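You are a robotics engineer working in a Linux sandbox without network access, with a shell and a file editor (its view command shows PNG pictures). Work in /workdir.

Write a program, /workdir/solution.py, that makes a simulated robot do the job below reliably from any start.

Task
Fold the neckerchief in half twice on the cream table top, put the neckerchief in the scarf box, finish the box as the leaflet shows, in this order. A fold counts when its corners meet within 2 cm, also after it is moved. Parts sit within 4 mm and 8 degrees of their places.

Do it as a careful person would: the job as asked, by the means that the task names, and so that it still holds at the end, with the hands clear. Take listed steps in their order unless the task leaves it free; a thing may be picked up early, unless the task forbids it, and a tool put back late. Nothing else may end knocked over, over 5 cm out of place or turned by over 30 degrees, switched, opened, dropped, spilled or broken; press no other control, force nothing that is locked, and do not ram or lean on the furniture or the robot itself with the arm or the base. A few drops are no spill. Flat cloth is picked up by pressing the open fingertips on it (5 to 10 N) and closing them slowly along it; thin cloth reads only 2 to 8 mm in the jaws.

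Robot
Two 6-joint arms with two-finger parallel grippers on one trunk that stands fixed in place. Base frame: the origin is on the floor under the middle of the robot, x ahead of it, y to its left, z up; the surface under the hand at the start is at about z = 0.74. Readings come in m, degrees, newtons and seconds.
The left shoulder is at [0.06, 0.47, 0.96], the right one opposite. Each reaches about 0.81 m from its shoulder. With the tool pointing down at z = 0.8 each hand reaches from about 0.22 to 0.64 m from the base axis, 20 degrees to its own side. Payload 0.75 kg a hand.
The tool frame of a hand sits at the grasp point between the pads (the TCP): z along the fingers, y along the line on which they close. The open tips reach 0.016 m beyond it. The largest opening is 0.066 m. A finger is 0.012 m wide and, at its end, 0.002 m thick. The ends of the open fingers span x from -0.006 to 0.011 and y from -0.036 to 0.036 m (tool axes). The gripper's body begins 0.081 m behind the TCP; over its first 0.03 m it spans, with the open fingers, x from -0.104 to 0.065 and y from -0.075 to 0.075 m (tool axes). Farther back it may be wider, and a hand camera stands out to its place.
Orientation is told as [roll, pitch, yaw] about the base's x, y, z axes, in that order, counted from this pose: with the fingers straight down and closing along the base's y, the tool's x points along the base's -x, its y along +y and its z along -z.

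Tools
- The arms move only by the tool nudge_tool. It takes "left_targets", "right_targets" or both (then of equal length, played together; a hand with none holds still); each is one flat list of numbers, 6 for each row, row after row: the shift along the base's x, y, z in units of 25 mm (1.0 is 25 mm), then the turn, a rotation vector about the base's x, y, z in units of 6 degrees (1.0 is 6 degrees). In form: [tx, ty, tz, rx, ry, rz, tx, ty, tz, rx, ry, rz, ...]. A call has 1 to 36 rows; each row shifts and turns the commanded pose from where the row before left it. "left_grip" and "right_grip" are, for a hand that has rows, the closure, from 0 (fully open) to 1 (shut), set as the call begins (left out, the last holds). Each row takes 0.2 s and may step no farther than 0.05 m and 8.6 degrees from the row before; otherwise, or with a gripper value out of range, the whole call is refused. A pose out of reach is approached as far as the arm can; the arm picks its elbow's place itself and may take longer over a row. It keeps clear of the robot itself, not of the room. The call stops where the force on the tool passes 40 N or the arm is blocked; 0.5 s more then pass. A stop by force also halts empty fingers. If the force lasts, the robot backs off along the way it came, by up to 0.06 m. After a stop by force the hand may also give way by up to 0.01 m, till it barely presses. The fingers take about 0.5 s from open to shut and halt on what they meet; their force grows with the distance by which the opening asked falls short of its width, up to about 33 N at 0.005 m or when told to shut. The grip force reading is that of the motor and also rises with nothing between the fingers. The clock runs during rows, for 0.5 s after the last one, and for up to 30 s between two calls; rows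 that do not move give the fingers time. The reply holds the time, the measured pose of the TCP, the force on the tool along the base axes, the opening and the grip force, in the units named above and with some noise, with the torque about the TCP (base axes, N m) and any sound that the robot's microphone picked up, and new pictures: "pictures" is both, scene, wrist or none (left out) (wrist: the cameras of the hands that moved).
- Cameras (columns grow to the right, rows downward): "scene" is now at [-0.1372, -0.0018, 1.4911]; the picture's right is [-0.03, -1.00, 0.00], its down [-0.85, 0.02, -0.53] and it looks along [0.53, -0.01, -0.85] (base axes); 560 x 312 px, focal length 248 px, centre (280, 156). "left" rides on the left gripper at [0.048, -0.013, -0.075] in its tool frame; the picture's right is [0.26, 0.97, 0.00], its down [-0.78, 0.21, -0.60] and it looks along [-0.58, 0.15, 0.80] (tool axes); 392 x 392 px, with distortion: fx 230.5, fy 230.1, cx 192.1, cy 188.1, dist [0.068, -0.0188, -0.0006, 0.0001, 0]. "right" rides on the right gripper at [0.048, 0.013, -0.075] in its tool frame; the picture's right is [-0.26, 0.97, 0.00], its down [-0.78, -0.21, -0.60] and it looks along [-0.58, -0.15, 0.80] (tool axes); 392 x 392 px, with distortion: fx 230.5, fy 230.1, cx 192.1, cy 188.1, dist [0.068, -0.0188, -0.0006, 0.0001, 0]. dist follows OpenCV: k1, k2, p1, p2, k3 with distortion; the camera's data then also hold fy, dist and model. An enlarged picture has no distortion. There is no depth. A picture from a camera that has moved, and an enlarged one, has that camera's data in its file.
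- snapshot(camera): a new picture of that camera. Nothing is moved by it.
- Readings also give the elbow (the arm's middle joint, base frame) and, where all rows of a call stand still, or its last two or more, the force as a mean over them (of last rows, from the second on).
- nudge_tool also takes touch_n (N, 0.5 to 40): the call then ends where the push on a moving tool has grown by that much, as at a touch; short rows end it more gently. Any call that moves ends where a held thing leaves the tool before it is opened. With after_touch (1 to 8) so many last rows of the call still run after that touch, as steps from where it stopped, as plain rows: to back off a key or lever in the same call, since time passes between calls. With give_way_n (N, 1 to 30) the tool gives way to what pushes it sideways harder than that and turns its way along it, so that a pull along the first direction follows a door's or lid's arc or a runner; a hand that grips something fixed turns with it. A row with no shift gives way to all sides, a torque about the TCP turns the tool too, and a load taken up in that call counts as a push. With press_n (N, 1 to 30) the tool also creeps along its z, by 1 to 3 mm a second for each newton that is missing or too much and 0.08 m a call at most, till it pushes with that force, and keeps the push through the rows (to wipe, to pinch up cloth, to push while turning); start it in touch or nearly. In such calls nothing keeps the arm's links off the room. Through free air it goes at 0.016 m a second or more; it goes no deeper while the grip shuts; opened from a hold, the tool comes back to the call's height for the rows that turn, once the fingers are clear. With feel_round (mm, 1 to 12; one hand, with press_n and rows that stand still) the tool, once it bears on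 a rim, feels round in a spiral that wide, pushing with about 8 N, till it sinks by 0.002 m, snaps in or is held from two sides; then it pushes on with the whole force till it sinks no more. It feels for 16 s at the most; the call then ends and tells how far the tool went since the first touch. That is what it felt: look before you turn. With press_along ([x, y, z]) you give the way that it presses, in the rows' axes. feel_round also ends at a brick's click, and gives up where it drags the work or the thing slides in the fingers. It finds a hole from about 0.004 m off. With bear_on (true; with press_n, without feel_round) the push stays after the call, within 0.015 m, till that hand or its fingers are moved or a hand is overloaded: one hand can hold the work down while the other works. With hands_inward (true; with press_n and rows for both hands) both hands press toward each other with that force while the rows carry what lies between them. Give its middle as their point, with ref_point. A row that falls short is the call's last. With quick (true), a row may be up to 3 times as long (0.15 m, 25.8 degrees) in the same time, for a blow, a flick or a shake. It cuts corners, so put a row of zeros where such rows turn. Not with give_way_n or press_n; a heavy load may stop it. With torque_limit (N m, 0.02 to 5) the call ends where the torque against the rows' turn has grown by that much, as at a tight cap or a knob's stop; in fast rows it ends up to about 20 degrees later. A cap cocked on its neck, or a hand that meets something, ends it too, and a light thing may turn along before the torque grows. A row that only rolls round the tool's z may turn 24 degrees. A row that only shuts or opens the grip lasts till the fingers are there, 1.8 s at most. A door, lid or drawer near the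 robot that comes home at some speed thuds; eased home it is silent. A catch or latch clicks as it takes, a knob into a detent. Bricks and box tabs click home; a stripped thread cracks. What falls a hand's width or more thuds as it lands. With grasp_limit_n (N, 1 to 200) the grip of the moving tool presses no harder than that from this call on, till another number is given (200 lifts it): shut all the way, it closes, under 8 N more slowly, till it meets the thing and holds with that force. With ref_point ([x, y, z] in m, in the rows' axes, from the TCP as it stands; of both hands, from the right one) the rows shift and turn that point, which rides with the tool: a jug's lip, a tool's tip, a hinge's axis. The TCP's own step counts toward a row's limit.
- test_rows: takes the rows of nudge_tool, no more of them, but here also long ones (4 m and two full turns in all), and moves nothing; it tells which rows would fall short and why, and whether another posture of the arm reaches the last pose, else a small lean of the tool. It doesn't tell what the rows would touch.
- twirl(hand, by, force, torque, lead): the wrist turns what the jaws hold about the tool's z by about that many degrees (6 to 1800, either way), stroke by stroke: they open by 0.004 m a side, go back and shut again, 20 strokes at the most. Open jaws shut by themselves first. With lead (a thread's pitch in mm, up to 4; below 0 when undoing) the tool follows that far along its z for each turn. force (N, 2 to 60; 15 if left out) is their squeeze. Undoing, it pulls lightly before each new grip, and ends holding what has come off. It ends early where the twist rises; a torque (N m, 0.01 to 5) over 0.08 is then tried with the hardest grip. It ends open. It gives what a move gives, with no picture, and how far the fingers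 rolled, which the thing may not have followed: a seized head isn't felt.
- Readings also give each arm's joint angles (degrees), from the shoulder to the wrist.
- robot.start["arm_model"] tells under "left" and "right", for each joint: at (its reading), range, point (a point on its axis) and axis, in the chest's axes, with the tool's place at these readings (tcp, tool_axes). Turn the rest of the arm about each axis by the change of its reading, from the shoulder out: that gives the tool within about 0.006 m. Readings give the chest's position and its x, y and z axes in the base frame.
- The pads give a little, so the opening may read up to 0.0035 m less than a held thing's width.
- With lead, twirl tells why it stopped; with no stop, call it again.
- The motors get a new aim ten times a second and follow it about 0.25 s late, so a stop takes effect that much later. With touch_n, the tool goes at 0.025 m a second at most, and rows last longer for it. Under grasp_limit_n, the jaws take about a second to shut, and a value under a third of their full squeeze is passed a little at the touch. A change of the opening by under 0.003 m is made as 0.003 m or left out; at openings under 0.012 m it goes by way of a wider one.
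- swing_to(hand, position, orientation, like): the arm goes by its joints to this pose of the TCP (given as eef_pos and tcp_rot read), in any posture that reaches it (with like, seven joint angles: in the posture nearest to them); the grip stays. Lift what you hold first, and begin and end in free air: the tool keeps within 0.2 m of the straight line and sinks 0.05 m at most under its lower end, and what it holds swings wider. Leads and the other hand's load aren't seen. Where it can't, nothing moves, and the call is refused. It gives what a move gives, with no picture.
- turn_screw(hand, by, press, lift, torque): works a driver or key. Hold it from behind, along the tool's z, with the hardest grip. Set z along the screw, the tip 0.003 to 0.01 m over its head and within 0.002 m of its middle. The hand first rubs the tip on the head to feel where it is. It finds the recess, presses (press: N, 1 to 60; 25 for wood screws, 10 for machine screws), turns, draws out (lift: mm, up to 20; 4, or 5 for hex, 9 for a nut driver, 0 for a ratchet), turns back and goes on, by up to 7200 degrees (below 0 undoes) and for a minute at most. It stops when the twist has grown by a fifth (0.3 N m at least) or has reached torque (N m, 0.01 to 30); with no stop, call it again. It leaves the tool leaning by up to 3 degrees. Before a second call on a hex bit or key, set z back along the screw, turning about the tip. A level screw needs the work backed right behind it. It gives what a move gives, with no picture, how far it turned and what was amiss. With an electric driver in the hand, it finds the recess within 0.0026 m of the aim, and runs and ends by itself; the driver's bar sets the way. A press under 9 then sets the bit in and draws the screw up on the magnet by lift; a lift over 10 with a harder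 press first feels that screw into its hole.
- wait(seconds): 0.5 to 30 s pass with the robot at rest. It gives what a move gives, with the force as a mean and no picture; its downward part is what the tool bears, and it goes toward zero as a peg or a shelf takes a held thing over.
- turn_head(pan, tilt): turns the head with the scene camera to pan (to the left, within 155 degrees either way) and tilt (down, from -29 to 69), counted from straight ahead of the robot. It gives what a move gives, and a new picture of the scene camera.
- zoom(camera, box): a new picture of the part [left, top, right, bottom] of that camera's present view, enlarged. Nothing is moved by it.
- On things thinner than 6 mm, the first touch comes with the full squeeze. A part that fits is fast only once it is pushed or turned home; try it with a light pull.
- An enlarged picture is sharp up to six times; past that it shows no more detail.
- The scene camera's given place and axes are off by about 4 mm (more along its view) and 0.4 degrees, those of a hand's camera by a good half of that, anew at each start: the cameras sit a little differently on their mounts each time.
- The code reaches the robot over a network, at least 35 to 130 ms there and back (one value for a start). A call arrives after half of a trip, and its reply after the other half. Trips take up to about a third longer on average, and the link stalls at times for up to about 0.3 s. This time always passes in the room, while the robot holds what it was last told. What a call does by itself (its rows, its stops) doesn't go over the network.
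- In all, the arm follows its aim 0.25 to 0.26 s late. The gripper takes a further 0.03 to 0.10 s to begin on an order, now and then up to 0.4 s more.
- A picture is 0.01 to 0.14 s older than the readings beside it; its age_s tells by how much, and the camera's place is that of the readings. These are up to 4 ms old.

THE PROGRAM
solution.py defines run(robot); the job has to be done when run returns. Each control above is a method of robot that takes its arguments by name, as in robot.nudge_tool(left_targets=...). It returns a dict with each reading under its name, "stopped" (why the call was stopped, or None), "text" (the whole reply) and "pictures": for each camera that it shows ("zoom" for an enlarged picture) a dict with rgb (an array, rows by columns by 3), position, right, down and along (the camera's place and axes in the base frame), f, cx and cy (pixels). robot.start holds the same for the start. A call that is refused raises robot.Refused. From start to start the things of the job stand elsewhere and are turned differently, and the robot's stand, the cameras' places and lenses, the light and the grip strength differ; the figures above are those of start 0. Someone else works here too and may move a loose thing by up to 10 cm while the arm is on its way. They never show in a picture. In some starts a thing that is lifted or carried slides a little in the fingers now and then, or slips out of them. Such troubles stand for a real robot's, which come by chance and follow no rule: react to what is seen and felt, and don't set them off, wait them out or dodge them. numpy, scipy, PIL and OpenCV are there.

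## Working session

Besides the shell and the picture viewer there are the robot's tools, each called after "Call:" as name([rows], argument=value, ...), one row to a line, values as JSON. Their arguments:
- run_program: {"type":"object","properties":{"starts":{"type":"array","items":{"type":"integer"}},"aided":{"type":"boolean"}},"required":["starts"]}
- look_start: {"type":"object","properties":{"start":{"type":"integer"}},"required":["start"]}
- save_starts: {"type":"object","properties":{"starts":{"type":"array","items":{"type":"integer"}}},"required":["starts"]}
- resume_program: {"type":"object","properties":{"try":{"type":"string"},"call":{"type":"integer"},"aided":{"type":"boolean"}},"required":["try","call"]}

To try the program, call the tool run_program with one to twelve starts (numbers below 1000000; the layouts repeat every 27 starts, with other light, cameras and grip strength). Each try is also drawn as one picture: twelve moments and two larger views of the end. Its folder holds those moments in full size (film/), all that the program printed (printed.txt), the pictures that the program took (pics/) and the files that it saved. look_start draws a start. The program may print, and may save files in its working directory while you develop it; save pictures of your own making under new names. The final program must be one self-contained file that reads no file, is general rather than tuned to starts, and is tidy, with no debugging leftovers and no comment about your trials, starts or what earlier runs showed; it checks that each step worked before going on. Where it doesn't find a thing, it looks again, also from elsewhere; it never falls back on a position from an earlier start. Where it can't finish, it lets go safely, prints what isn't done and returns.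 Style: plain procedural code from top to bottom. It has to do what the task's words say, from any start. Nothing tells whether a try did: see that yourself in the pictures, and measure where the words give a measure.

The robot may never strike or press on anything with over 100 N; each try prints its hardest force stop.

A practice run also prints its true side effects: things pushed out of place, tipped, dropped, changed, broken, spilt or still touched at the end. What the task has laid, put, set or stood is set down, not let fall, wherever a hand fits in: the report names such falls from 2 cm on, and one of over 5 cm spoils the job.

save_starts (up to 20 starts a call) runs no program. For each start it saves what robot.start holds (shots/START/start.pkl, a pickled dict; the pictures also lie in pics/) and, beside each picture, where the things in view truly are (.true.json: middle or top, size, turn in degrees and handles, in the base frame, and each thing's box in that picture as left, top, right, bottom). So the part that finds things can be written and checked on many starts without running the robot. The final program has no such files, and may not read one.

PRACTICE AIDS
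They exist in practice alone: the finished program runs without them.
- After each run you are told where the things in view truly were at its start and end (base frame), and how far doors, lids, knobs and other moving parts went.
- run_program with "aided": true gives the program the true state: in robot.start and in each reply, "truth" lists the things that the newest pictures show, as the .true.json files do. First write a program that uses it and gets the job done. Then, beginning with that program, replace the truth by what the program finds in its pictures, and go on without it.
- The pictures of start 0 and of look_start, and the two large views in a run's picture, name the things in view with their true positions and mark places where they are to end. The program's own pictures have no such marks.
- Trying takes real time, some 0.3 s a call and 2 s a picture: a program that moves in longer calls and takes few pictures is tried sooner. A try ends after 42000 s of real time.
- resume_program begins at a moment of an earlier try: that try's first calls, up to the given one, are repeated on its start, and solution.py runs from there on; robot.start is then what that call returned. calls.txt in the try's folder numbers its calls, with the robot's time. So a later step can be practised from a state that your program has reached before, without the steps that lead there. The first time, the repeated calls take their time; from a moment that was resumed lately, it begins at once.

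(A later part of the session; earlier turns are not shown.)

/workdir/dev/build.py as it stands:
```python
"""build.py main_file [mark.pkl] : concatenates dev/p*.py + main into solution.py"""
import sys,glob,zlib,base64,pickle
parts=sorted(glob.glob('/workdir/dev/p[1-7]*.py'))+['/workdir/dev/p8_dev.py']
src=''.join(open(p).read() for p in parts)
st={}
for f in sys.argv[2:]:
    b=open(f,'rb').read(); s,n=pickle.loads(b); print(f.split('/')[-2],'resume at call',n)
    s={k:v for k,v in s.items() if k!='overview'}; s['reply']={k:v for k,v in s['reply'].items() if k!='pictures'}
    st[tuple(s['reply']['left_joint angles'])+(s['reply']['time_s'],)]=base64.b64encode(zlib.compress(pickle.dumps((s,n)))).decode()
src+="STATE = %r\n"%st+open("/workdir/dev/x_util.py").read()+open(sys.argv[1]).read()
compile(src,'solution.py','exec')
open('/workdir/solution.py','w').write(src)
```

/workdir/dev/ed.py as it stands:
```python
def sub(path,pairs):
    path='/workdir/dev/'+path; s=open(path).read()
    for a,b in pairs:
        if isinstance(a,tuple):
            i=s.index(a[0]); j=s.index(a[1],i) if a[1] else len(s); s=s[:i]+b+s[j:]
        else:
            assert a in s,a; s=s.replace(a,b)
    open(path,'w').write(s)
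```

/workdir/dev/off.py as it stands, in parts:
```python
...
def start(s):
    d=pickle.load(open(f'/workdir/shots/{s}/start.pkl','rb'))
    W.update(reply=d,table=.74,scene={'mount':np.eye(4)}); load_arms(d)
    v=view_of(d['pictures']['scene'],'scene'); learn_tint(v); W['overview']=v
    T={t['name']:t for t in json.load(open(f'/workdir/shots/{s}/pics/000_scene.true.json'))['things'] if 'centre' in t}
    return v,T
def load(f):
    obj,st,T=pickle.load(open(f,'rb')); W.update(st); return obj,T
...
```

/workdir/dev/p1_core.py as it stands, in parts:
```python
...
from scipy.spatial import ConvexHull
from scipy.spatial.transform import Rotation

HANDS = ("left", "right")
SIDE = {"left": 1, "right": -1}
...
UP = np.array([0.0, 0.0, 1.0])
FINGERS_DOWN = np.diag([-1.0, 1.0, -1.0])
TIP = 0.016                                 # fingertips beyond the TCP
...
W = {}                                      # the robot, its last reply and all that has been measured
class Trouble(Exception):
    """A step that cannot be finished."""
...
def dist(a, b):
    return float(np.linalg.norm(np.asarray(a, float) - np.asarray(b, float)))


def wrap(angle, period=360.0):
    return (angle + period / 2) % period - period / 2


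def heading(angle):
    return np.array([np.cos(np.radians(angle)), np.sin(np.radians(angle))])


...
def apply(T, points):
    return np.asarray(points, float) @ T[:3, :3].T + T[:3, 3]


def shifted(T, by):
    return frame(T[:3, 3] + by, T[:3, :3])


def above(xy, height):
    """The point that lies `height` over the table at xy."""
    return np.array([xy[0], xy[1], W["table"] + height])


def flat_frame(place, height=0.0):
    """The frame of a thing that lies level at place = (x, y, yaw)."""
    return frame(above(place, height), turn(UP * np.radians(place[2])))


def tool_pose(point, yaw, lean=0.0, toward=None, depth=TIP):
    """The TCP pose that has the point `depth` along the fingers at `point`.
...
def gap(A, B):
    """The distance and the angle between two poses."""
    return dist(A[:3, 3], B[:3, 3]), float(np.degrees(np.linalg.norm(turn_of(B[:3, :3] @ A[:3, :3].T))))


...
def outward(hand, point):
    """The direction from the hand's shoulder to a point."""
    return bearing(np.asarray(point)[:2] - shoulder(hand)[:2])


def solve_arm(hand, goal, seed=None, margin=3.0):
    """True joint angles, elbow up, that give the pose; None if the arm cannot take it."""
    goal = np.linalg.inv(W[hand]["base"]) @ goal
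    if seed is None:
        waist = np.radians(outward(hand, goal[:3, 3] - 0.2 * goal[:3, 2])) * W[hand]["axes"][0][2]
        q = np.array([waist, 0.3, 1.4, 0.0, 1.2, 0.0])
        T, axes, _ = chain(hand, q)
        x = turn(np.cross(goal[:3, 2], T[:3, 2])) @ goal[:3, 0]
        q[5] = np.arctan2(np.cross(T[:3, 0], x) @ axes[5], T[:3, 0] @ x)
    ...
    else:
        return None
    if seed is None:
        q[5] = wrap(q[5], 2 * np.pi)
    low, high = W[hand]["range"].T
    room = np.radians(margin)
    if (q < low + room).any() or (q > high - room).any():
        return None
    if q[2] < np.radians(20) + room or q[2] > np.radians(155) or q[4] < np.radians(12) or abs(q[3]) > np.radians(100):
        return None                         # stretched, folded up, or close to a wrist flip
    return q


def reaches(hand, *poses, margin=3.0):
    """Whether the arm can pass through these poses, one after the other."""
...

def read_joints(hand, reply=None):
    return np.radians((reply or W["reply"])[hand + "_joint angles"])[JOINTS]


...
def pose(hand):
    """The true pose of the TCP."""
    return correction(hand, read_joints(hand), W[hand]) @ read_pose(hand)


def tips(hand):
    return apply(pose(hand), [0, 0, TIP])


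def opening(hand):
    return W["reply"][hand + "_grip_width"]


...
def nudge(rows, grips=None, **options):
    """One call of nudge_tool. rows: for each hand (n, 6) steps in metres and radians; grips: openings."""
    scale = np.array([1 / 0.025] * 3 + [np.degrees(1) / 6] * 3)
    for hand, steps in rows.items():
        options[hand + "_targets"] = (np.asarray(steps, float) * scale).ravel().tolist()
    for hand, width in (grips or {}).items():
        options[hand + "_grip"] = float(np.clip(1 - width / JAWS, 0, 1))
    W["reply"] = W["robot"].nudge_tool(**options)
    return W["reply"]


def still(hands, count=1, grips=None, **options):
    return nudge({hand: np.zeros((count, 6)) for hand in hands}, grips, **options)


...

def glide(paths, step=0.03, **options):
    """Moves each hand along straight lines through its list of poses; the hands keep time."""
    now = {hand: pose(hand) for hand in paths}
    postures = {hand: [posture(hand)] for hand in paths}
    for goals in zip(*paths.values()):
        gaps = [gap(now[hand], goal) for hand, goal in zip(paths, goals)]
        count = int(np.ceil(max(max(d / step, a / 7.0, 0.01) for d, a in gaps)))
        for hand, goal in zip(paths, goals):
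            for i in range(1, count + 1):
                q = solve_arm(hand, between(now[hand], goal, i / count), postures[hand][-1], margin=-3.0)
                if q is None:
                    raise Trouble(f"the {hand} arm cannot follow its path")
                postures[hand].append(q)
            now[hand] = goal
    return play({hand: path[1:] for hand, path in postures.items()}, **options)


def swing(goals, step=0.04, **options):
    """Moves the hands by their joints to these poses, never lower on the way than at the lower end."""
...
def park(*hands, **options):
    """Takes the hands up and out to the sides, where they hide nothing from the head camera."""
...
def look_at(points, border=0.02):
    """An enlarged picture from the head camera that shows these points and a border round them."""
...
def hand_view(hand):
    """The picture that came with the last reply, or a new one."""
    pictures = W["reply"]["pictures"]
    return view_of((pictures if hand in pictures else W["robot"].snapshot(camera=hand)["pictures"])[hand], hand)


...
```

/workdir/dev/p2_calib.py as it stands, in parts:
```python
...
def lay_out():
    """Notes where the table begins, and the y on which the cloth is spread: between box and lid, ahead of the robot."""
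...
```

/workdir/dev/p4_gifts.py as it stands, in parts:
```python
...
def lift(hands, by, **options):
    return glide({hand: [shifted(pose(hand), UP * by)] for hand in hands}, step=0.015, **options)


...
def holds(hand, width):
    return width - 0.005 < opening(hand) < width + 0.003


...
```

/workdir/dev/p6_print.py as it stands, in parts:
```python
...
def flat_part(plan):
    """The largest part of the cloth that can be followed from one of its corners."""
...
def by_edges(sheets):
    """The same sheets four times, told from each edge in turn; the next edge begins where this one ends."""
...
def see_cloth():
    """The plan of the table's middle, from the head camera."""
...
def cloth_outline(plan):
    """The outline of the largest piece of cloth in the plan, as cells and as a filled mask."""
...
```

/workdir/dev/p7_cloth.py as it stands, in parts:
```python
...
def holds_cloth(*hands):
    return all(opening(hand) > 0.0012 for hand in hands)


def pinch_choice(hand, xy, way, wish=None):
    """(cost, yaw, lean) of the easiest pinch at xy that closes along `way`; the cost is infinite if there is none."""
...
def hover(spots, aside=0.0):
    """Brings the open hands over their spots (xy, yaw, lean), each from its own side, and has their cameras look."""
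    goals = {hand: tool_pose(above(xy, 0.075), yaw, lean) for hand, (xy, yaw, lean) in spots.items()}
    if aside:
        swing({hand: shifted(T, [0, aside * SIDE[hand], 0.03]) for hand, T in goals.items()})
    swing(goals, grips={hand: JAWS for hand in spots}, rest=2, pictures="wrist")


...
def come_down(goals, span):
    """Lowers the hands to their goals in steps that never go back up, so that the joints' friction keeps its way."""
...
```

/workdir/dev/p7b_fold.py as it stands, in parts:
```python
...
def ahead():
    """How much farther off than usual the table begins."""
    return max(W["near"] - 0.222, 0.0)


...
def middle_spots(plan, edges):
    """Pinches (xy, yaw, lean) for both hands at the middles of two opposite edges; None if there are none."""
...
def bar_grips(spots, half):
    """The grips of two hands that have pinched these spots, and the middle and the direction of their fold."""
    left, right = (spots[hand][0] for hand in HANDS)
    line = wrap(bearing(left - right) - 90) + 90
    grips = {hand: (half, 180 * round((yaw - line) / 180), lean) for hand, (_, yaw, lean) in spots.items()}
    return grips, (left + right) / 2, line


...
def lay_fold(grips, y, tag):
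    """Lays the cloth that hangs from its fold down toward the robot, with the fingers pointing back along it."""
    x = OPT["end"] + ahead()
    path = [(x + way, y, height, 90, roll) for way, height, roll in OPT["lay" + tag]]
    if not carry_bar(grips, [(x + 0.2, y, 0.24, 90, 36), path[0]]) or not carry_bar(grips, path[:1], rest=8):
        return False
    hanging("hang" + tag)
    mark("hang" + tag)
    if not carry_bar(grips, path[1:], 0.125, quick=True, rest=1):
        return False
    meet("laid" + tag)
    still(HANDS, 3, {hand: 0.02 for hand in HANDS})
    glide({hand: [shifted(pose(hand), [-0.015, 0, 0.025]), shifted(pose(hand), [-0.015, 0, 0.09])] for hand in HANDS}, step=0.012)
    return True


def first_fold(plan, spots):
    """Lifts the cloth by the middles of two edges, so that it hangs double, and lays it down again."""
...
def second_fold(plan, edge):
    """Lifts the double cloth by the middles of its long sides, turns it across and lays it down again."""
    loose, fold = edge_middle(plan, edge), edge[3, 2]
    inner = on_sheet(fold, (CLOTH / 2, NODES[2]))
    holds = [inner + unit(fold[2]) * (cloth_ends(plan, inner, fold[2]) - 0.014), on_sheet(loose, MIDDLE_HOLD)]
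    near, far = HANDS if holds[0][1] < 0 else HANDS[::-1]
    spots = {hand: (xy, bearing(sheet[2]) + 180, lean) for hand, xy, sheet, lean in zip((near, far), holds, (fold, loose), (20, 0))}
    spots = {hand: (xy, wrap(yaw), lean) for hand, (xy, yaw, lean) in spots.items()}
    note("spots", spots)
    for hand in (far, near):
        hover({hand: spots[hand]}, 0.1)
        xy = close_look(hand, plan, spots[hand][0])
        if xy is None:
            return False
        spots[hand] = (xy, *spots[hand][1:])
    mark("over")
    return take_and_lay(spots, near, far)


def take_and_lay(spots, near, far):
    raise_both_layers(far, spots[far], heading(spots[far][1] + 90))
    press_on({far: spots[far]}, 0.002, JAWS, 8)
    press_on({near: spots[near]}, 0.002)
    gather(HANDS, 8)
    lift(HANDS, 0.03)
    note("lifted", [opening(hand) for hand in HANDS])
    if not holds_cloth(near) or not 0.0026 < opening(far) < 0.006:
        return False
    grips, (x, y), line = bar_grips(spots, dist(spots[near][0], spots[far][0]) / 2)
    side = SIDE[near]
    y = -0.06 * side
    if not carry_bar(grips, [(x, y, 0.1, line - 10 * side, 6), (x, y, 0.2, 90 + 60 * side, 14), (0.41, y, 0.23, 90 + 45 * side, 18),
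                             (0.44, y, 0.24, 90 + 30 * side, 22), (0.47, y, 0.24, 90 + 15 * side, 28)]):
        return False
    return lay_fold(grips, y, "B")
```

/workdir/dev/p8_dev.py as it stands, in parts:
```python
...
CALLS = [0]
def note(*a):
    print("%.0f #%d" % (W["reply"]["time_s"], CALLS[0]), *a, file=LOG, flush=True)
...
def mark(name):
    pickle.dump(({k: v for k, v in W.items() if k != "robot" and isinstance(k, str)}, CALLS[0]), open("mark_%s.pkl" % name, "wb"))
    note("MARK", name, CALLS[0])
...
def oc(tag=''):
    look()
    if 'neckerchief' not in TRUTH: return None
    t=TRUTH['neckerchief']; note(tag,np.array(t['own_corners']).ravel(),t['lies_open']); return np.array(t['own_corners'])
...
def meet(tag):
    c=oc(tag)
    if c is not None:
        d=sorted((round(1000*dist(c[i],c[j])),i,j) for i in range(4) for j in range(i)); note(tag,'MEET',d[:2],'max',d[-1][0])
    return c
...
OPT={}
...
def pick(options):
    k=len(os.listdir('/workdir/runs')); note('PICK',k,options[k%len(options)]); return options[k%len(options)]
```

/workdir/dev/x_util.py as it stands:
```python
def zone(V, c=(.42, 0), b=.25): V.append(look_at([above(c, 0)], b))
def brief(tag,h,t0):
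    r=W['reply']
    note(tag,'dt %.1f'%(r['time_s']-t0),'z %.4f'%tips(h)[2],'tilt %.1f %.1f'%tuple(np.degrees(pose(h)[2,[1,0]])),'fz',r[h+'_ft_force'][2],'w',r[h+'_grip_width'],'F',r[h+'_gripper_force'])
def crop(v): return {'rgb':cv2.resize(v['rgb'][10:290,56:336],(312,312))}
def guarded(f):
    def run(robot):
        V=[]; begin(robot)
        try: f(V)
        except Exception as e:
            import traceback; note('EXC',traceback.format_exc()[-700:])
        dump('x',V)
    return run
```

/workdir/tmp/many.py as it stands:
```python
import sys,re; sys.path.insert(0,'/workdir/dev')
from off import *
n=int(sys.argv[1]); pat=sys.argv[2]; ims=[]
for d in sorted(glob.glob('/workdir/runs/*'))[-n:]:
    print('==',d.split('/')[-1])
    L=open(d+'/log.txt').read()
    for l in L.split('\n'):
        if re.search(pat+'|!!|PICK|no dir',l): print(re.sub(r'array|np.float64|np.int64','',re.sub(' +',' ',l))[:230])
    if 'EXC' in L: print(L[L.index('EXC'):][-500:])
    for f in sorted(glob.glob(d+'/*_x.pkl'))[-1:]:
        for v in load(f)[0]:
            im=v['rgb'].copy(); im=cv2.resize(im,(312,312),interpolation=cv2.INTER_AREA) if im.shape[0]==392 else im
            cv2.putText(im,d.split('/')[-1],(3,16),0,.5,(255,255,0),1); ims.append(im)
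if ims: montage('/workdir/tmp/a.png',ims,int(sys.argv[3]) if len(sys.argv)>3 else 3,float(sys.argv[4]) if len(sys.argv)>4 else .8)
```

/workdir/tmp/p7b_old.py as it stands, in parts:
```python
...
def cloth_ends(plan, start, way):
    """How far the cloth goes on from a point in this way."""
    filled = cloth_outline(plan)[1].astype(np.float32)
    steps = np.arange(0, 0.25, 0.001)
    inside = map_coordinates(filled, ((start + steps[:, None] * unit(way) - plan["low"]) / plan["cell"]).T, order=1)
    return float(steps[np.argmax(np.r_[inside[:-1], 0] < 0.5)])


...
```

```bash
cd /workdir
cat > tmp/e.py <<'E'
import sys; sys.path.insert(0,'/workdir/dev')
from ed import sub
sub('p1_core.py',[('def glide(paths, step=0.03, **options):','def glide(paths, step=0.03, **options):'),('max(d / step, a / 7.0, 0.01)','max(d / step, a / (18.0 if options.get("quick") else 7.0), 0.01)')])
E
python3 tmp/e.py; cat > dev/m_x.py <<'E'
def rolled(hand, point, yaw, toward, wish):
    for roll in range(wish, -80, -4):
        T = tool_pose(point, yaw, roll, toward)
        if reaches(hand, T, shifted(T, np.r_[0.012 * heading(outward(hand, point)), 0.025]), margin=5): return T, roll
    raise Trouble('no roll %s %s'%(hand,point))
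def e1(V):
    hands=['left','right']; x,length=.26,.172
    wish=pick([40,56])
    yaws={h:W[h]['yaw'] for h in hands}
    def bar(path, wish, **options):
        P={h:[rolled(h,above((x+k*length,y),z),yaws[h],-90,wish if k==0 else min(wish,20)) for y,z in path] for k,h in enumerate(hands)}
        note('rolls',[[r for T,r in P[h]] for h in hands])
        glide({h:[T for T,r in P[h]] for h in hands},**options)
    bar([(.1,.24),(.05,.24),(0,.24)],0); bar([(-.05,.24),(-.1,.24)],wish)
    for k in range(2): bar([(-.125,.18)],wish,step=.02,rest=4)
    note('hang',[tips(h) for h in hands]); oc('hangB')
    bar([(-.045,.16),(.03,.125),(.072,.08),(.092,.05),(.104,.03),(.11,.016)],wish,step=.125,quick=True,rest=1); note('end',[tips(h) for h in hands])
    meet('laid2'); V.append(look_at([above((.33,0),0)],.16))
    still(HANDS, 3, {hand: 0.02 for hand in HANDS})
    glide({h:[shifted(pose(h),[0,.012,.025]),shifted(pose(h),[0,.0,.08])] for h in HANDS},step=.012)
    for h in HANDS: swing({h:shifted(pose(h),[0,.15*SIDE[h],.03])})
    park(*HANDS); meet('fold2'); V.append(look_at([above((.33,0),0)],.16)); mark('fold2')
def e2(V):
    plan=see_cloth(); c=meet('start'); h='right'
    pts=plan['low']+cloth_outline(plan)[0]*plan['cell']
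    (cx,cy),(a,b),ang=cv2.minAreaRect(pts.astype(np.float32)); note('rect',cx,cy,a,b,ang)
    way=wrap(ang,90)+90; n=heading(way); mid=np.array([cx,cy]); edge=mid-n*cloth_ends(plan,mid,-n); note('edge',edge,way)
    mode=pick(['plough','scoop'])
    yaw=way-90
    if mode=='plough':
        w=.045; T=tool_pose(above(edge+n*(w/2-.008),.007),yaw,10,way)
    else:
        w=.035; T=tool_pose(above(edge+n*(w/2*.707-.008),.002+w/2*.707),yaw,45,way)
        L=tool_pose(above(mid+n*.02,.006),-90,10,-90); swing({'left':shifted(L,UP*.07)},grips={'left':0.05}); come_down({'left':L},.05); still(['left'],6,press_n=4,bear_on=True)
    swing({h:shifted(T,UP*.07)},grips={h:w}); come_down({h:T},w)
    still([h],6,press_n=4,press_along=[0,0,-1]); p0=tips(h); V.append(hand_view(h))
    nudge({h:[np.r_[n*.002,0,0,0,0]]*(10 if mode=='plough' else 16)+[np.zeros(6)]*2},press_n=4,press_along=[0,0,-1]); note('moved',(tips(h)-p0)*1000); V.append(hand_view(h))
    still([h],10,{h:0},press_n=5,press_along=[0,0,-1],grasp_limit_n=8); note('shut',opening(h)); V.append(hand_view(h)); meet('shut')
    if mode!='plough': lift(['left'],.06); park('left')
    lift([h],.02); note('lifted',opening(h)); mark('held')
    box=flat_frame(W['box']); centre=apply(box,[-.03,0,0])[:2]; b=W['box'][2]+wrap(90-W['box'][2],90)
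    if np.dot(centre-W['box'][:2],[1,0])>0: note('box flipped?',W['box'])
    def at(d,z,lean): return tool_pose(above(centre+heading(b)*d,z),b-90,lean,b)
    glide({h:[at(.19,.08,40),at(.12,.08,40)]},step=.02,rest=1); V.append(look_at([above((.36,-.3),0)],.2))
    glide({h:[at(-.02,.07,40)]},step=.02,rest=1); V.append(look_at([above((.36,-.3),0)],.2)); meet('over')
    glide({h:[at(-.07,.05,30),at(-.09,.025,20)]},step=.015,rest=1); meet('in'); note('tips',tips(h),opening(h))
    still([h],3,{h:.02}); lift([h],.08); park(h); meet('boxed'); V.append(look_at([above(centre,0)],.16))
@guarded
def run(V):
    lay_out()
    (e1 if tips('left')[0]<.28 and holds_cloth('left') and opening('left')<.01 else e2)(V)
E
python3 dev/build.py dev/m_x.py runs/065_start19/mark_hangB.pkl runs/067_start19/mark_fold2.pkl
```

```text
065_start19 resume at call 235
067_start19 resume at call 250
```

Call:
resume_program(try="065_start19", call=235, aided=true)

```text
start 19: the program ran to its end; ended at 409 s after 7 calls; force stops 0; side effects: neckerchief is still touched; picture: runs/071_start19/film.png
truly, at the start (base frame, m): neckerchief middle [0.389, -0.093, 0.758], its own corners [[0.377, -0.002, 0.741], [0.346, -0.112, 0.741], [0.334, -0.251, 0.741], [0.467, -0.023, 0.741]], 25% lying open; cream table top top [0.56, -0.05, 0.74], turned -90.0 degrees; scarf box top [0.359, -0.435, 0.744], turned -90.0 degrees; scarf box lid middle [0.416, 0.382, 0.766], turned -80.0 degrees; scent bottle middle [0.715, 0.47, 0.756], turned -85.0 degrees; cedar block middle [0.382, 0.162, 0.755], turned -165.0 degrees; ring case middle [0.647, 0.144, 0.755], turned 137.0 degrees; guest soap middle [0.582, -0.187, 0.754], turned -100.0 degrees; lip balm middle [0.594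, -0.357, 0.754], turned -74.0 degrees; scarf box middle [0.39, -0.435, 0.76], turned -90.0 degrees
truly, at the end (base frame, m): neckerchief middle [0.341, -0.129, 0.84], its own corners [[0.242, -0.111, 0.764], [0.244, -0.127, 0.76], [0.253, -0.137, 0.742], [0.242, -0.126, 0.773]], 7% lying open; cream table top top [0.56, -0.05, 0.74], turned -90.0 degrees; scarf box top [0.359, -0.435, 0.744], turned -90.0 degrees; scarf box lid middle [0.416, 0.382, 0.766], turned -80.0 degrees; scent bottle middle [0.715, 0.47, 0.756], turned -85.0 degrees; cedar block middle [0.305, 0.549, 0.755], turned -90.0 degrees; ring case middle [0.622, 0.473, 0.755], turned -180.0 degrees; guest soap middle [0.601, -0.411, 0.754], turned -90.0 degrees; lip balm middle [0.596, -0.464, 0.754], turned -91.0 degrees; scarf box middle [0.39, -0.435, 0.76], turned -90.0 degrees
```

Call:
resume_program(try="065_start19", call=235, aided=true)

```text
start 19: the program ran to its end; ended at 408 s after 7 calls; force stops 0; side effects: neckerchief is still touched; picture: runs/072_start19/film.png
truly, at the start (base frame, m): neckerchief middle [0.389, -0.093, 0.758], its own corners [[0.377, -0.002, 0.741], [0.346, -0.112, 0.741], [0.334, -0.251, 0.741], [0.467, -0.023, 0.741]], 25% lying open; cream table top top [0.56, -0.05, 0.74], turned -90.0 degrees; scarf box top [0.359, -0.435, 0.744], turned -90.0 degrees; scarf box lid middle [0.416, 0.382, 0.766], turned -80.0 degrees; scent bottle middle [0.715, 0.47, 0.756], turned -85.0 degrees; cedar block middle [0.382, 0.162, 0.755], turned -165.0 degrees; ring case middle [0.647, 0.144, 0.755], turned 137.0 degrees; guest soap middle [0.582, -0.187, 0.754], turned -100.0 degrees; lip balm middle [0.594, -0.357, 0.754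], turned -74.0 degrees; scarf box middle [0.39, -0.435, 0.76], turned -90.0 degrees
truly, at the end (base frame, m): neckerchief middle [0.341, -0.128, 0.84], its own corners [[0.241, -0.111, 0.765], [0.243, -0.126, 0.761], [0.252, -0.135, 0.742], [0.242, -0.126, 0.772]], 7% lying open; scarf box top [0.359, -0.435, 0.744], turned -90.0 degrees; scarf box lid middle [0.416, 0.382, 0.766], turned -80.0 degrees; scent bottle middle [0.715, 0.47, 0.756], turned -85.0 degrees; cedar block middle [0.305, 0.549, 0.755], turned -90.0 degrees; ring case middle [0.622, 0.473, 0.755], turned -180.0 degrees; guest soap middle [0.601, -0.411, 0.754], turned -90.0 degrees; lip balm middle [0.596, -0.464, 0.754], turned -91.0 degrees; scarf box middle [0.39, -0.435, 0.76], turned -90.0 degrees
```

Call:
resume_program(try="067_start19", call=250, aided=true)

```text
start 19: the program ran to its end; ended at 466 s after 32 calls; force stops 0; side effects: neckerchief is still touched; picture: runs/073_start19/film.png
truly, at the start (base frame, m): neckerchief middle [0.389, -0.093, 0.758], its own corners [[0.377, -0.002, 0.741], [0.346, -0.112, 0.741], [0.334, -0.251, 0.741], [0.467, -0.023, 0.741]], 25% lying open; cream table top top [0.56, -0.05, 0.74], turned -90.0 degrees; scarf box top [0.359, -0.435, 0.744], turned -90.0 degrees; scarf box lid middle [0.416, 0.382, 0.766], turned -80.0 degrees; scent bottle middle [0.715, 0.47, 0.756], turned -85.0 degrees; cedar block middle [0.382, 0.162, 0.755], turned -165.0 degrees; ring case middle [0.647, 0.144, 0.755], turned 137.0 degrees; guest soap middle [0.582, -0.187, 0.754], turned -100.0 degrees; lip balm middle [0.594, -0.357, 0.754], turned -74.0 degrees; scarf box middle [0.39, -0.435, 0.76], turned -90.0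 degrees
truly, at the end (base frame, m): neckerchief middle [0.346, -0.052, 0.746], its own corners [[0.246, 0.026, 0.742], [0.245, 0.025, 0.741], [0.251, 0.043, 0.741], [0.24, 0.007, 0.741]], 25% lying open; cream table top top [0.56, -0.05, 0.74], turned -90.0 degrees; scarf box top [0.359, -0.435, 0.744], turned -90.0 degrees; scarf box lid middle [0.416, 0.382, 0.766], turned -80.0 degrees; scent bottle middle [0.715, 0.47, 0.756], turned -85.0 degrees; cedar block middle [0.305, 0.549, 0.755], turned -90.0 degrees; ring case middle [0.622, 0.473, 0.755], turned -180.0 degrees; guest soap middle [0.601, -0.411, 0.754], turned -90.0 degrees; scarf box middle [0.39, -0.435, 0.76], turned -90.0 degrees
```

Call:
resume_program(try="067_start19", call=250, aided=true)

```text
start 19: the program ran to its end; ended at 442 s after 20 calls; force stops 0; side effects: neckerchief is still touched; picture: runs/074_start19/film.png
truly, at the start (base frame, m): neckerchief middle [0.389, -0.093, 0.758], its own corners [[0.377, -0.002, 0.741], [0.346, -0.112, 0.741], [0.334, -0.251, 0.741], [0.467, -0.023, 0.741]], 25% lying open; cream table top top [0.56, -0.05, 0.74], turned -90.0 degrees; scarf box top [0.359, -0.435, 0.744], turned -90.0 degrees; scarf box lid middle [0.416, 0.382, 0.766], turned -80.0 degrees; scent bottle middle [0.715, 0.47, 0.756], turned -85.0 degrees; cedar block middle [0.382, 0.162, 0.755], turned -165.0 degrees; ring case middle [0.647, 0.144, 0.755], turned 137.0 degrees; guest soap middle [0.582, -0.187, 0.754], turned -100.0 degrees; lip balm middle [0.594, -0.357, 0.754], turned -74.0 degrees; scarf box middle [0.39, -0.435, 0.76], turned -90.0 degrees
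truly, at the end (base frame, m): neckerchief middle [0.345, -0.054, 0.745], its own corners [[0.246, 0.023, 0.742], [0.245, 0.024, 0.741], [0.25, 0.043, 0.741], [0.239, 0.008, 0.742]], 24% lying open; cream table top top [0.56, -0.05, 0.74], turned -90.0 degrees; scarf box top [0.359, -0.435, 0.744], turned -90.0 degrees; scarf box lid middle [0.416, 0.382, 0.766], turned -80.0 degrees; scent bottle middle [0.715, 0.47, 0.756], turned -85.0 degrees; cedar block middle [0.305, 0.549, 0.755], turned -90.0 degrees; ring case middle [0.622, 0.473, 0.755], turned -180.0 degrees; guest soap middle [0.601, -0.411, 0.754], turned -90.0 degrees; scarf box middle [0.39, -0.435, 0.76], turned -90.0 degrees
```

```bash
cd /workdir; python3 tmp/many.py 4 '.' 4 .9
```

```text
== 071_start19
400 #235 resumed 235 ['stopped', 'text', 'time_s', 'left_eef_pos', 'left_tcp_rot', 'left_ft_force']
400 #237 PICK 91 56
400 #237 rolls [[0, 0, 0], [-48, -36, -24]]
402 #238 rolls [[52, 56], [-12, 0]]
405 #239 rolls [[52], [16]]
407 #240 rolls [[52], [16]]
409 #241 hang [([ 0.258, -0.126, 0.92 ]), ([ 0.432, -0.127, 0.92 ])]
409 #242 hangB [ 0.242 -0.112 0.764 0.244 -0.127 0.76 0.253 -0.137 0.742 0.242 -0.126 0.773] 0.07
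409 #242 rolls [[56, 48, 44, 40, 36, 32], [-4, -20, -28, -36, -40, -48]]
409 #242 EXC ~~~~~~~~~~~~~~~~~~~~~~~~~~~~~~~~~~~~~~~~~~~~~~~~~~~~~~~~~~~~~~~~~~~~~~~~~~~~~~~~^^^
 File "solution.py", line 1956, in e1
 bar([(-.045,.16),(.03,.125),(.072,.08),(.092,.05),(.104,.03),(.11,.016)],wish,step=.125,quick=True,rest=1); note('end',[tips(h) for h in hands])
 ~~~^^^^^^^^^^^^^^^^^^^^^^^^^^^^^^^^^^^^^^^^^^^^^^^^^^^^^^^^^^^^^^^^^^^^^^^^^^^^^^^^^^^^^^^^^^^^^^^^^^^^^^^
 File "solution.py", line 1952, in bar
 glide({h:[T for T,r in P[h]] for h in hands},**options)
 ~~~~~^^^^^^^^^^^^^^^^^^^^^^^^^^^^^^^^^^^^^^^^^^^^^^^^^^
 File "solution.py", line 264, in glide
 raise Trouble(f"the {hand} arm cannot follow its path")
<run_path>.Trouble: the left arm cannot follow its path
ish,step=.125,quick=True,rest=1); note('end',[tips(h) for h in hands])
    ~~~^^^^^^^^^^^^^^^^^^^^^^^^^^^^^^^^^^^^^^^^^^^^^^^^^^^^^^^^^^^^^^^^^^^^^^^^^^^^^^^^^^^^^^^^^^^^^^^^^^^^^^^
  File "solution.py", line 1952, in bar
    glide({h:[T for T,r in P[h]] for h in hands},**options)
    ~~~~~^^^^^^^^^^^^^^^^^^^^^^^^^^^^^^^^^^^^^^^^^^^^^^^^^^
  File "solution.py", line 264, in glide
    raise Trouble(f"the {hand} arm cannot follow its path")
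<run_path>.Trouble: the left arm cannot follow its path


== 072_start19
400 #235 resumed 235 ['stopped', 'text', 'time_s', 'left_eef_pos', 'left_tcp_rot', 'left_ft_force']
400 #237 PICK 92 40
400 #237 rolls [[0, 0, 0], [-48, -36, -24]]
402 #238 rolls [[40, 40], [-12, 0]]
404 #239 rolls [[40], [16]]
407 #240 rolls [[40], [16]]
408 #241 hang [([ 0.258, -0.127, 0.921]), ([ 0.432, -0.128, 0.919])]
408 #242 hangB [ 0.241 -0.112 0.765 0.243 -0.126 0.761 0.252 -0.135 0.742 0.242 -0.126 0.772] 0.07
408 #242 rolls [[40, 36, 32, 40, 36, 32], [-4, -20, -28, -36, -40, -48]]
408 #242 EXC ~~~~~~~~~~~~~~~~~~~~~~~~~~~~~~~~~~~~~~~~~~~~~~~~~~~~~~~~~~~~~~~~~~~~~~~~~~~~~~~~^^^
 File "solution.py", line 1956, in e1
 bar([(-.045,.16),(.03,.125),(.072,.08),(.092,.05),(.104,.03),(.11,.016)],wish,step=.125,quick=True,rest=1); note('end',[tips(h) for h in hands])
 ~~~^^^^^^^^^^^^^^^^^^^^^^^^^^^^^^^^^^^^^^^^^^^^^^^^^^^^^^^^^^^^^^^^^^^^^^^^^^^^^^^^^^^^^^^^^^^^^^^^^^^^^^^
 File "solution.py", line 1952, in bar
 glide({h:[T for T,r in P[h]] for h in hands},**options)
 ~~~~~^^^^^^^^^^^^^^^^^^^^^^^^^^^^^^^^^^^^^^^^^^^^^^^^^^
 File "solution.py", line 264, in glide
 raise Trouble(f"the {hand} arm cannot follow its path")
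<run_path>.Trouble: the left arm cannot follow its path
ish,step=.125,quick=True,rest=1); note('end',[tips(h) for h in hands])
    ~~~^^^^^^^^^^^^^^^^^^^^^^^^^^^^^^^^^^^^^^^^^^^^^^^^^^^^^^^^^^^^^^^^^^^^^^^^^^^^^^^^^^^^^^^^^^^^^^^^^^^^^^^
  File "solution.py", line 1952, in bar
    glide({h:[T for T,r in P[h]] for h in hands},**options)
    ~~~~~^^^^^^^^^^^^^^^^^^^^^^^^^^^^^^^^^^^^^^^^^^^^^^^^^^
  File "solution.py", line 264, in glide
    raise Trouble(f"the {hand} arm cannot follow its path")
<run_path>.Trouble: the left arm cannot follow its path


== 073_start19
420 #250 resumed 250 ['stopped', 'text', 'time_s', 'left_eef_pos', 'left_tcp_rot', 'left_ft_force']
420 #254 start [0.245 0.029 0.742 0.245 0.027 0.741 0.251 0.046 0.741 0.24 0.01 0.741] 0.26
420 #254 start MEET [(2, 1, 0), (18, 2, 0)] max 38
420 #254 rect 0.3489561975002289 -0.049708783626556396 0.2101917564868927 0.20279663801193237 5.440342903137207
420 #254 edge [ 0.358 -0.149] 95.4403429031372
420 #254 PICK 93 scoop
432 #262 down [([-0.03 , -0.132, 3.108])]
444 #271 down [([-0.424, -0.449, 2.988])]
450 #274 moved [-2.971 31.286 0.13 ]
455 #276 shut 0.005
455 #278 shut [0.249 0.025 0.742 0.249 0.023 0.741 0.255 0.042 0.741 0.243 0.006 0.741] 0.24
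455 #278 shut MEET [(2, 1, 0), (18, 2, 0)] max 38
466 #282 lifted 0.0027
466 #282 MARK held 282
466 #282 EXC Traceback (most recent call last):
 File "solution.py", line 1935, in run
 try: f(V)
 ~^^^
 File "solution.py", line 1990, in run
 (e1 if tips('left')[0]<.28 and holds_cloth('left') and opening('left')<.01 else e2)(V)
 ~~~~~~~~~~~~~~~~~~~~~~~~~~~~~~~~~~~~~~~~~~~~~~~~~~~~~~~~~~~~~~~~~~~~~~~~~~~~~~~~~~~^^^
 File "solution.py", line 1983, in e2
 glide({h:[at(.19,.08,40),at(.12,.08,40)]},step=.02,rest=1); V.append(look_at([above((.36,-.3),0)],.2))
 ~~~~~^^^^^^^^^^^^^^^^^^^^^^^^^^^^^^^^^^^^^^^^^^^^^^^^^^^^^
 File "solution.py", line 264, in glide
 raise Trouble(f"the {hand} arm cannot follow its path")
<run_path>.Trouble: the right arm cannot follow its path
ft') and opening('left')<.01 else e2)(V)
    ~~~~~~~~~~~~~~~~~~~~~~~~~~~~~~~~~~~~~~~~~~~~~~~~~~~~~~~~~~~~~~~~~~~~~~~~~~~~~~~~~~~^^^
  File "solution.py", line 1983, in e2
    glide({h:[at(.19,.08,40),at(.12,.08,40)]},step=.02,rest=1); V.append(look_at([above((.36,-.3),0)],.2))
    ~~~~~^^^^^^^^^^^^^^^^^^^^^^^^^^^^^^^^^^^^^^^^^^^^^^^^^^^^^
  File "solution.py", line 264, in glide
    raise Trouble(f"the {hand} arm cannot follow its path")
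<run_path>.Trouble: the right arm cannot follow its path


== 074_start19
420 #250 resumed 250 ['stopped', 'text', 'time_s', 'left_eef_pos', 'left_tcp_rot', 'left_ft_force']
420 #254 start [0.245 0.029 0.742 0.245 0.027 0.741 0.251 0.046 0.741 0.24 0.01 0.741] 0.26
420 #254 start MEET [(2, 1, 0), (18, 2, 0)] max 38
420 #254 rect 0.3487294912338257 -0.04994349926710129 0.21004293859004974 0.20280006527900696 5.19443941116333
420 #254 edge [ 0.358 -0.149] 95.19443941116333
420 #254 PICK 94 plough
431 #262 down [([ 0.276, -0.937, 3.839])]
436 #265 moved [-0.352 14.601 -0.056]
441 #267 shut 0.0113
441 #269 shut [0.246 0.023 0.742 0.245 0.023 0.741 0.25 0.043 0.741 0.239 0.008 0.742] 0.24
441 #269 shut MEET [(1, 1, 0), (16, 3, 1)] max 37
442 #270 lifted 0.0109
442 #270 MARK held 270
442 #270 EXC Traceback (most recent call last):
 File "solution.py", line 1935, in run
 try: f(V)
 ~^^^
 File "solution.py", line 1990, in run
 (e1 if tips('left')[0]<.28 and holds_cloth('left') and opening('left')<.01 else e2)(V)
 ~~~~~~~~~~~~~~~~~~~~~~~~~~~~~~~~~~~~~~~~~~~~~~~~~~~~~~~~~~~~~~~~~~~~~~~~~~~~~~~~~~~^^^
 File "solution.py", line 1983, in e2
 glide({h:[at(.19,.08,40),at(.12,.08,40)]},step=.02,rest=1); V.append(look_at([above((.36,-.3),0)],.2))
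 ~~~~~^^^^^^^^^^^^^^^^^^^^^^^^^^^^^^^^^^^^^^^^^^^^^^^^^^^^^
 File "solution.py", line 264, in glide
 raise Trouble(f"the {hand} arm cannot follow its path")
<run_path>.Trouble: the right arm cannot follow its path
ft') and opening('left')<.01 else e2)(V)
    ~~~~~~~~~~~~~~~~~~~~~~~~~~~~~~~~~~~~~~~~~~~~~~~~~~~~~~~~~~~~~~~~~~~~~~~~~~~~~~~~~~~^^^
  File "solution.py", line 1983, in e2
    glide({h:[at(.19,.08,40),at(.12,.08,40)]},step=.02,rest=1); V.append(look_at([above((.36,-.3),0)],.2))
    ~~~~~^^^^^^^^^^^^^^^^^^^^^^^^^^^^^^^^^^^^^^^^^^^^^^^^^^^^^
  File "solution.py", line 264, in glide
    raise Trouble(f"the {hand} arm cannot follow its path")
<run_path>.Trouble: the right arm cannot follow its path
```

View /workdir/tmp/a.png

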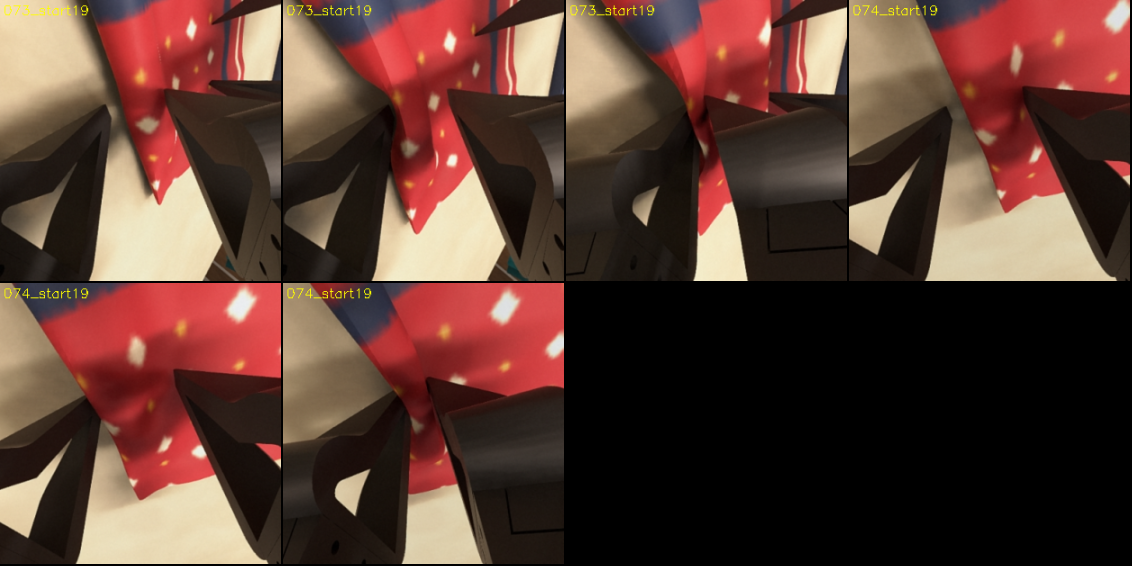

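```bash
cd /workdir
cat > dev/mock.py <<'E'
"""dry run: python3 dev/mock.py mark.pkl  (runs solution.py on an ideal kinematic robot; pictures are stale)"""
import sys,os,pickle,glob; import numpy as np
os.makedirs('/workdir/tmp/mock',exist_ok=True); f=os.path.abspath(sys.argv[1]); os.chdir('/workdir/tmp/mock')
G={}; exec(compile(open('/workdir/solution.py').read(),'solution.py','exec'),G); W=G['W']
s,n=pickle.load(open(f,'rb')); R=G['Rotation']
def pic(v):
    T=v['given']; return dict(rgb=v['rgb'],position=T[:3,3],right=T[:3,0],down=T[:3,1],along=T[:3,2],f=v['f'][0],cx=v['centre'][0],cy=v['centre'][1])
P=pic(s['overview'])
class Mock:
    class Refused(Exception): pass
    def __init__(m): m.start=dict(s['reply'],pictures={}); m.r=m.start
    def out(m,**p): m.r=dict(m.r,stopped=None,text='',truth=None,pictures=p); return m.r
    def snapshot(m,camera): return m.out(**{camera:P})
    def zoom(m,camera,box): return m.out(zoom=P)
    def wait(m,seconds): return m.out()
    def nudge_tool(m,**k):
        r=m.r=dict(m.r)
        for h in G['HANDS']:
            if h+'_targets' not in k: continue
            rows=np.reshape(k[h+'_targets'],(-1,6)); lim=3 if k.get('quick') else 1
            assert len(rows)<=36 and np.linalg.norm(rows[:,:3],axis=1).max()<=2*lim and np.linalg.norm(rows[:,3:],axis=1).max()<=1.433*lim,('refused',np.abs(rows).max(0))
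            q=G['read_joints'](h,r); T=G['chain'](h,q)[0]; T[:3,3]=T[:3,3]; d=np.array(r[h+'_eef_pos'])-T[:3,3]; qs=[q]
            for row in rows:
                T=G['frame'](T[:3,3]+row[:3]*.025,G['turn'](np.radians(6*row[3:]))@T[:3,:3])
                for j in (0,):
                    q2=G['solve_arm'](h,W[h]['base']@T,q,-5)
                if q2 is None: print('MOCK short row',h,T[:3,3]); break
                q=q2; qs.append(q)
            jump=np.degrees(np.abs(np.diff(qs,axis=0))).max(0) if len(qs)>1 else 0
            if np.max(jump)>25 or len(sys.argv)>2 and np.max(jump)>1: print('MOCK',G['CALLS'][0],h,'rows',len(rows),'q',np.degrees(q).round(),'step',np.round(jump))
            T=G['chain'](h,q)[0]; a=list(r[h+'_joint angles'])
            for i,j in enumerate(G['JOINTS']): a[j]=float(np.degrees(q[i]))
            r[h+'_joint angles']=a; r[h+'_eef_pos']=T[:3,3]+d*0; r[h+'_tcp_rot']=R.from_matrix(T[:3,:3]@G['FINGERS_DOWN']).as_euler('xyz',degrees=True)
            if h+'_grip' in k: r[h+'_grip_width']=max(.066*(1-k[h+'_grip']),.0032)
        return m.out(**({'left':P,'right':P} if k.get('pictures') else {}))
G['MOCK']=True; G['run'](Mock()); L=open('log.txt').read()
print(L[L.index('EXC'):][-600:] if 'EXC' in L else 'ok')
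E
cat > tmp/e.py <<'E'
import sys; sys.path.insert(0,'/workdir/dev')
from ed import sub
sub('p1_core.py',[('''    if q[2] < np.radians(20) + room or q[2] > np.radians(155) or q[4] < np.radians(12) or abs(q[3]) > np.radians(100):
        return None                         # stretched, folded up, or close to a wrist flip''','''    if q[2] < np.radians(20) + room or q[2] > np.radians(155):
        return None                         # stretched or folded up
    if margin >= 0 and (q[4] < np.radians(12) or abs(q[3]) > np.radians(100)):
        return None                         # close to a wrist flip''')])
sub('x_util.py',[("note('EXC',traceback.format_exc()[-700:])","note('EXC',' | '.join(l.strip() for l in traceback.format_exc().split('\\n') if '~' not in l and '^' not in l)[-420:])")])
E
python3 tmp/e.py; cat > tmp/t2.py <<'E'
import sys; sys.path.insert(0,'/workdir/dev')
from off import *
start(0)
def run(hand,x,yaw,toward,path):
    q=solve_arm(hand,tool_pose(above((x,0),.24),yaw,0)); last=np.array([0,.24,0.])
    for p in path:
        for t in np.linspace(0,1,30):
            y,z,r=last*(1-t)+np.array(p)*t
            q=solve_arm(hand,tool_pose(above((x,y),z),yaw,r,toward),q,-3)
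            if q is None: print('fail',p); return
        print(p,np.degrees(q).round()); last=np.array(p)
path=[(-.125,.24,40),(-.125,.22,60),(-.125,.2,75),(-.125,.17,90),(-.045,.15,90),(.03,.115,85),(.072,.075,72),(.1,.04,60),(.11,.02,54)]
for yaw in (180,0):
  for tw in (-90,-70):
    print(yaw,tw); run('left',.26,yaw,tw,path)
E
python3 tmp/t2.py
```

```text
180 -90
(-0.125, 0.24, 40) [  66.   30.   69.   21.   46. -124.]
fail (-0.125, 0.22, 60)
180 -70
(-0.125, 0.24, 40) [  72.   28.   72.   -2.   40. -107.]
(-0.125, 0.22, 60) [ 72.  24.  94. -45.   3. -64.]
(-0.125, 0.2, 75) [  72.   28.  103. -175.   27.   66.]
(-0.125, 0.17, 90) [  72.   40.  105. -177.   54.   68.]
fail (-0.045, 0.15, 90)
0 -90
(-0.125, 0.24, 40) [66. 30. 69. 21. 46. 56.]
(-0.125, 0.22, 60) [64. 26. 90. 76. 23.  2.]
(-0.125, 0.2, 75) [ 63.  31.  99. 128.  34. -51.]
(-0.125, 0.17, 90) [ 62.  41. 100. 146.  57. -70.]
(-0.045, 0.15, 90) [ 56.  38. 117. 143.  69. -75.]
(0.03, 0.115, 85) [ 48.  37. 129. 137.  74. -80.]
(0.072, 0.075, 72) [ 44.  34. 134. 130.  64. -81.]
(0.1, 0.04, 60) [ 43.  32. 136. 126.  53. -79.]
(0.11, 0.02, 54) [ 43.  33. 136. 125.  47. -78.]
0 -70
(-0.125, 0.24, 40) [72. 28. 72. -2. 40. 73.]
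(-0.125, 0.22, 60) [ 72.  24.  94. -42.   3. 113.]
fail (-0.125, 0.2, 75)
```

```bash
cd /workdir; cat > tmp/e.py <<'E'
import sys; sys.path.insert(0,'/workdir/dev')
from ed import sub
sub('p7b_fold.py',[('x = OPT["end"] + ahead()','x = OPT["end"]'),(('    near, far = HANDS if holds','    note("spots"'),'''    near, far = HANDS if holds[0][1] < 0 else HANDS[::-1]
    spots = {}
    for hand, xy, sheet, wish in zip((near, far), holds, (fold, loose), (-180 * SIDE[near], 0)):
        spots[hand] = (xy, *pinch_choice(hand, xy, sheet[1], wish)[1:])
'''),(('    grips, (x, y), line = bar_grips(spots, dist',None),'''    length = dist(spots[near][0], spots[far][0])
    if not second_hang(near, far, length):
        return False
    return second_lay(near, far, length)


def sideways(near, far, length, path, **options):
    """Takes the fold through (way still to go, near height, near roll, far height, far roll)."""
    side, paths = SIDE[near], {near: [], far: []}
    for way, *ends in path:
        for hand, x, yaw, (height, roll) in ((near, 0.0, 180, ends[:2]), (far, length, 0, ends[2:])):
            paths[hand].append(tool_pose(above((0.265 + ahead() + x, side * (way - 0.11)), height), yaw, roll, 90 * side))
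    glide(paths, **options)
    note("bar", [((pose(hand) - paths[hand][-1])[:3, 3] * 1000).round() for hand in HANDS], [opening(hand) for hand in HANDS])
    return holds_cloth(*HANDS) and all(gap(pose(hand), paths[hand][-1])[0] < 0.04 for hand in HANDS)


def second_hang(near, far, length):
    way = 0.11 + SIDE[near] * tips(near)[1]
    if not sideways(near, far, length, [(way, 0.12, 0, 0.12, 5), (way, 0.22, 0, 0.22, 25), (0.235, 0.22, 10, 0.22, 60)], rest=4):
        return False
    oc("upB")
    mark("upB")
    return True


def second_lay(near, far, length):
    path = OPT["layB"]
    if not sideways(near, far, length, path[:1], step=0.015) or not sideways(near, far, length, path[:1], rest=8):
        return False
    oc("hangB")
    if not sideways(near, far, length, path[1:], step=0.125, quick=True, rest=1):
        return False
    meet("laid2")
    still(HANDS, 3, {hand: 0.02 for hand in HANDS})
    glide({hand: [shifted(pose(hand), [0, -0.02 * SIDE[near], 0.025]), shifted(pose(hand), [0, -0.02 * SIDE[near], 0.09])] for hand in HANDS}, step=0.012)
    swing({hand: shifted(pose(hand), [0, 0.15 * SIDE[hand], 0.03]) for hand in [near]})
    return True
''')])
E
python3 tmp/e.py; sed -i '/^@guarded/,$d' dev/m_x.py; python3 - <<'E'
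s=open('/workdir/dev/m_x.py').read(); s=s[s.index('def e2'):]
s+='''
OPT.update(end=.305,pre=.008,layA=[(.235,.185,56),(.155,.165,54),(.08,.125,50),(.038,.08,46),(.018,.05,42),(.006,.03,40),(0,.016,38)],
  layB=[(.235,.185,15,.16,90),(.155,.165,10,.14,90),(.08,.125,0,.11,85),(.04,.08,-6,.075,72),(.018,.05,-10,.045,60),(.006,.03,-12,.028,55),(0,.016,-12,.018,52)])
def e1(V):
    if 'MOCK' in globals():
        spots={'left':(np.array([.44,.17]),-85,0),'right':(np.array([.44,-.19]),95,0)}; globals()['close_look']=lambda h,p,xy:xy; first_fold(None,spots); park(*HANDS)
        spots={'left':(np.array([.3,-.045]),-180,0),'right':(np.array([.47,-.045]),0,6)}
        for h in HANDS[::-1]: hover({h:spots[h]},.1)
        note(take_and_lay(spots,'left','right')); park(*HANDS); return
    park(*HANDS); plan=see_cloth(); spots=middle_spots(plan,by_edges(flat_part(plan))); note('ok',first_fold(plan,spots))
    park(*HANDS); meet('fold1'); plan=see_cloth(); V.append(plan['view']); mark('fold1')
    edge=[e for e in by_edges(flat_part(plan)) if (3,0) in e and (3,2) in e][0]
    note('ok',second_fold(plan,edge)); park(*HANDS); meet('fold2'); V.append(see_cloth()['view']); mark('fold2')
@guarded
def run(V):
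    lay_out()
    (e1 if CALLS[0]<200 else e2)(V)
'''
s=s.replace("plan=see_cloth(); c=meet('start')","plan=see_cloth(); c=meet('start')").replace("    mode=pick(","    if 'MOCK' in globals(): way=95; n=heading(way); edge=np.array([.358,-.149]); mid=edge+.1*n\n    mode=pick(").replace("pick(['plough','scoop'])","'scoop'")
open('/workdir/dev/m_x.py','w').write(s)
E
python3 dev/build.py dev/m_x.py runs/046_start19/mark_pass1.pkl runs/067_start19/mark_fold2.pkl; python3 dev/mock.py runs/046_start19/mark_pass1.pkl; tail -8 tmp/mock/log.txt | cut -c1-200;  python3 dev/mock.py runs/067_start19/mark_fold2.pkl
```

```text
046_start19 resume at call 145
067_start19 resume at call 250
ok
277 #206 pinched [('left', 0.0032), ('right', 0.0032)]
277 #207 lifted [0.0032, 0.0032]
277 #208 bar [array([-0.,  0., -0.]), array([-0., -0., -0.])] [0.0032, 0.0032]
277 #209 MARK upB 209
277 #210 bar [array([-0.,  0., -0.]), array([-0., -0.,  0.])] [0.0032, 0.0032]
277 #211 bar [array([-0.,  0., -0.]), array([-0., -0.,  0.])] [0.0032, 0.0032]
277 #213 bar [array([-0.,  0.,  0.]), array([-0., -0., -0.])] [0.0032, 0.0032]
277 #217 True
EXC  | File "solution.py", line 1969, in run | try: f(V) | File "solution.py", line 2016, in run | (e1 if CALLS[0]<200 else e2)(V) | File "solution.py", line 1996, in e2 | glide({h:[at(.19,.08,40),at(.12,.08,40)]},step=.02,rest=1); V.append(look_at([above((.36,-.3),0)],.2)) | File "solution.py", line 266, in glide | raise Trouble(f"the {hand} arm cannot follow its path") | Trouble: the right arm cannot follow its path | 
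```

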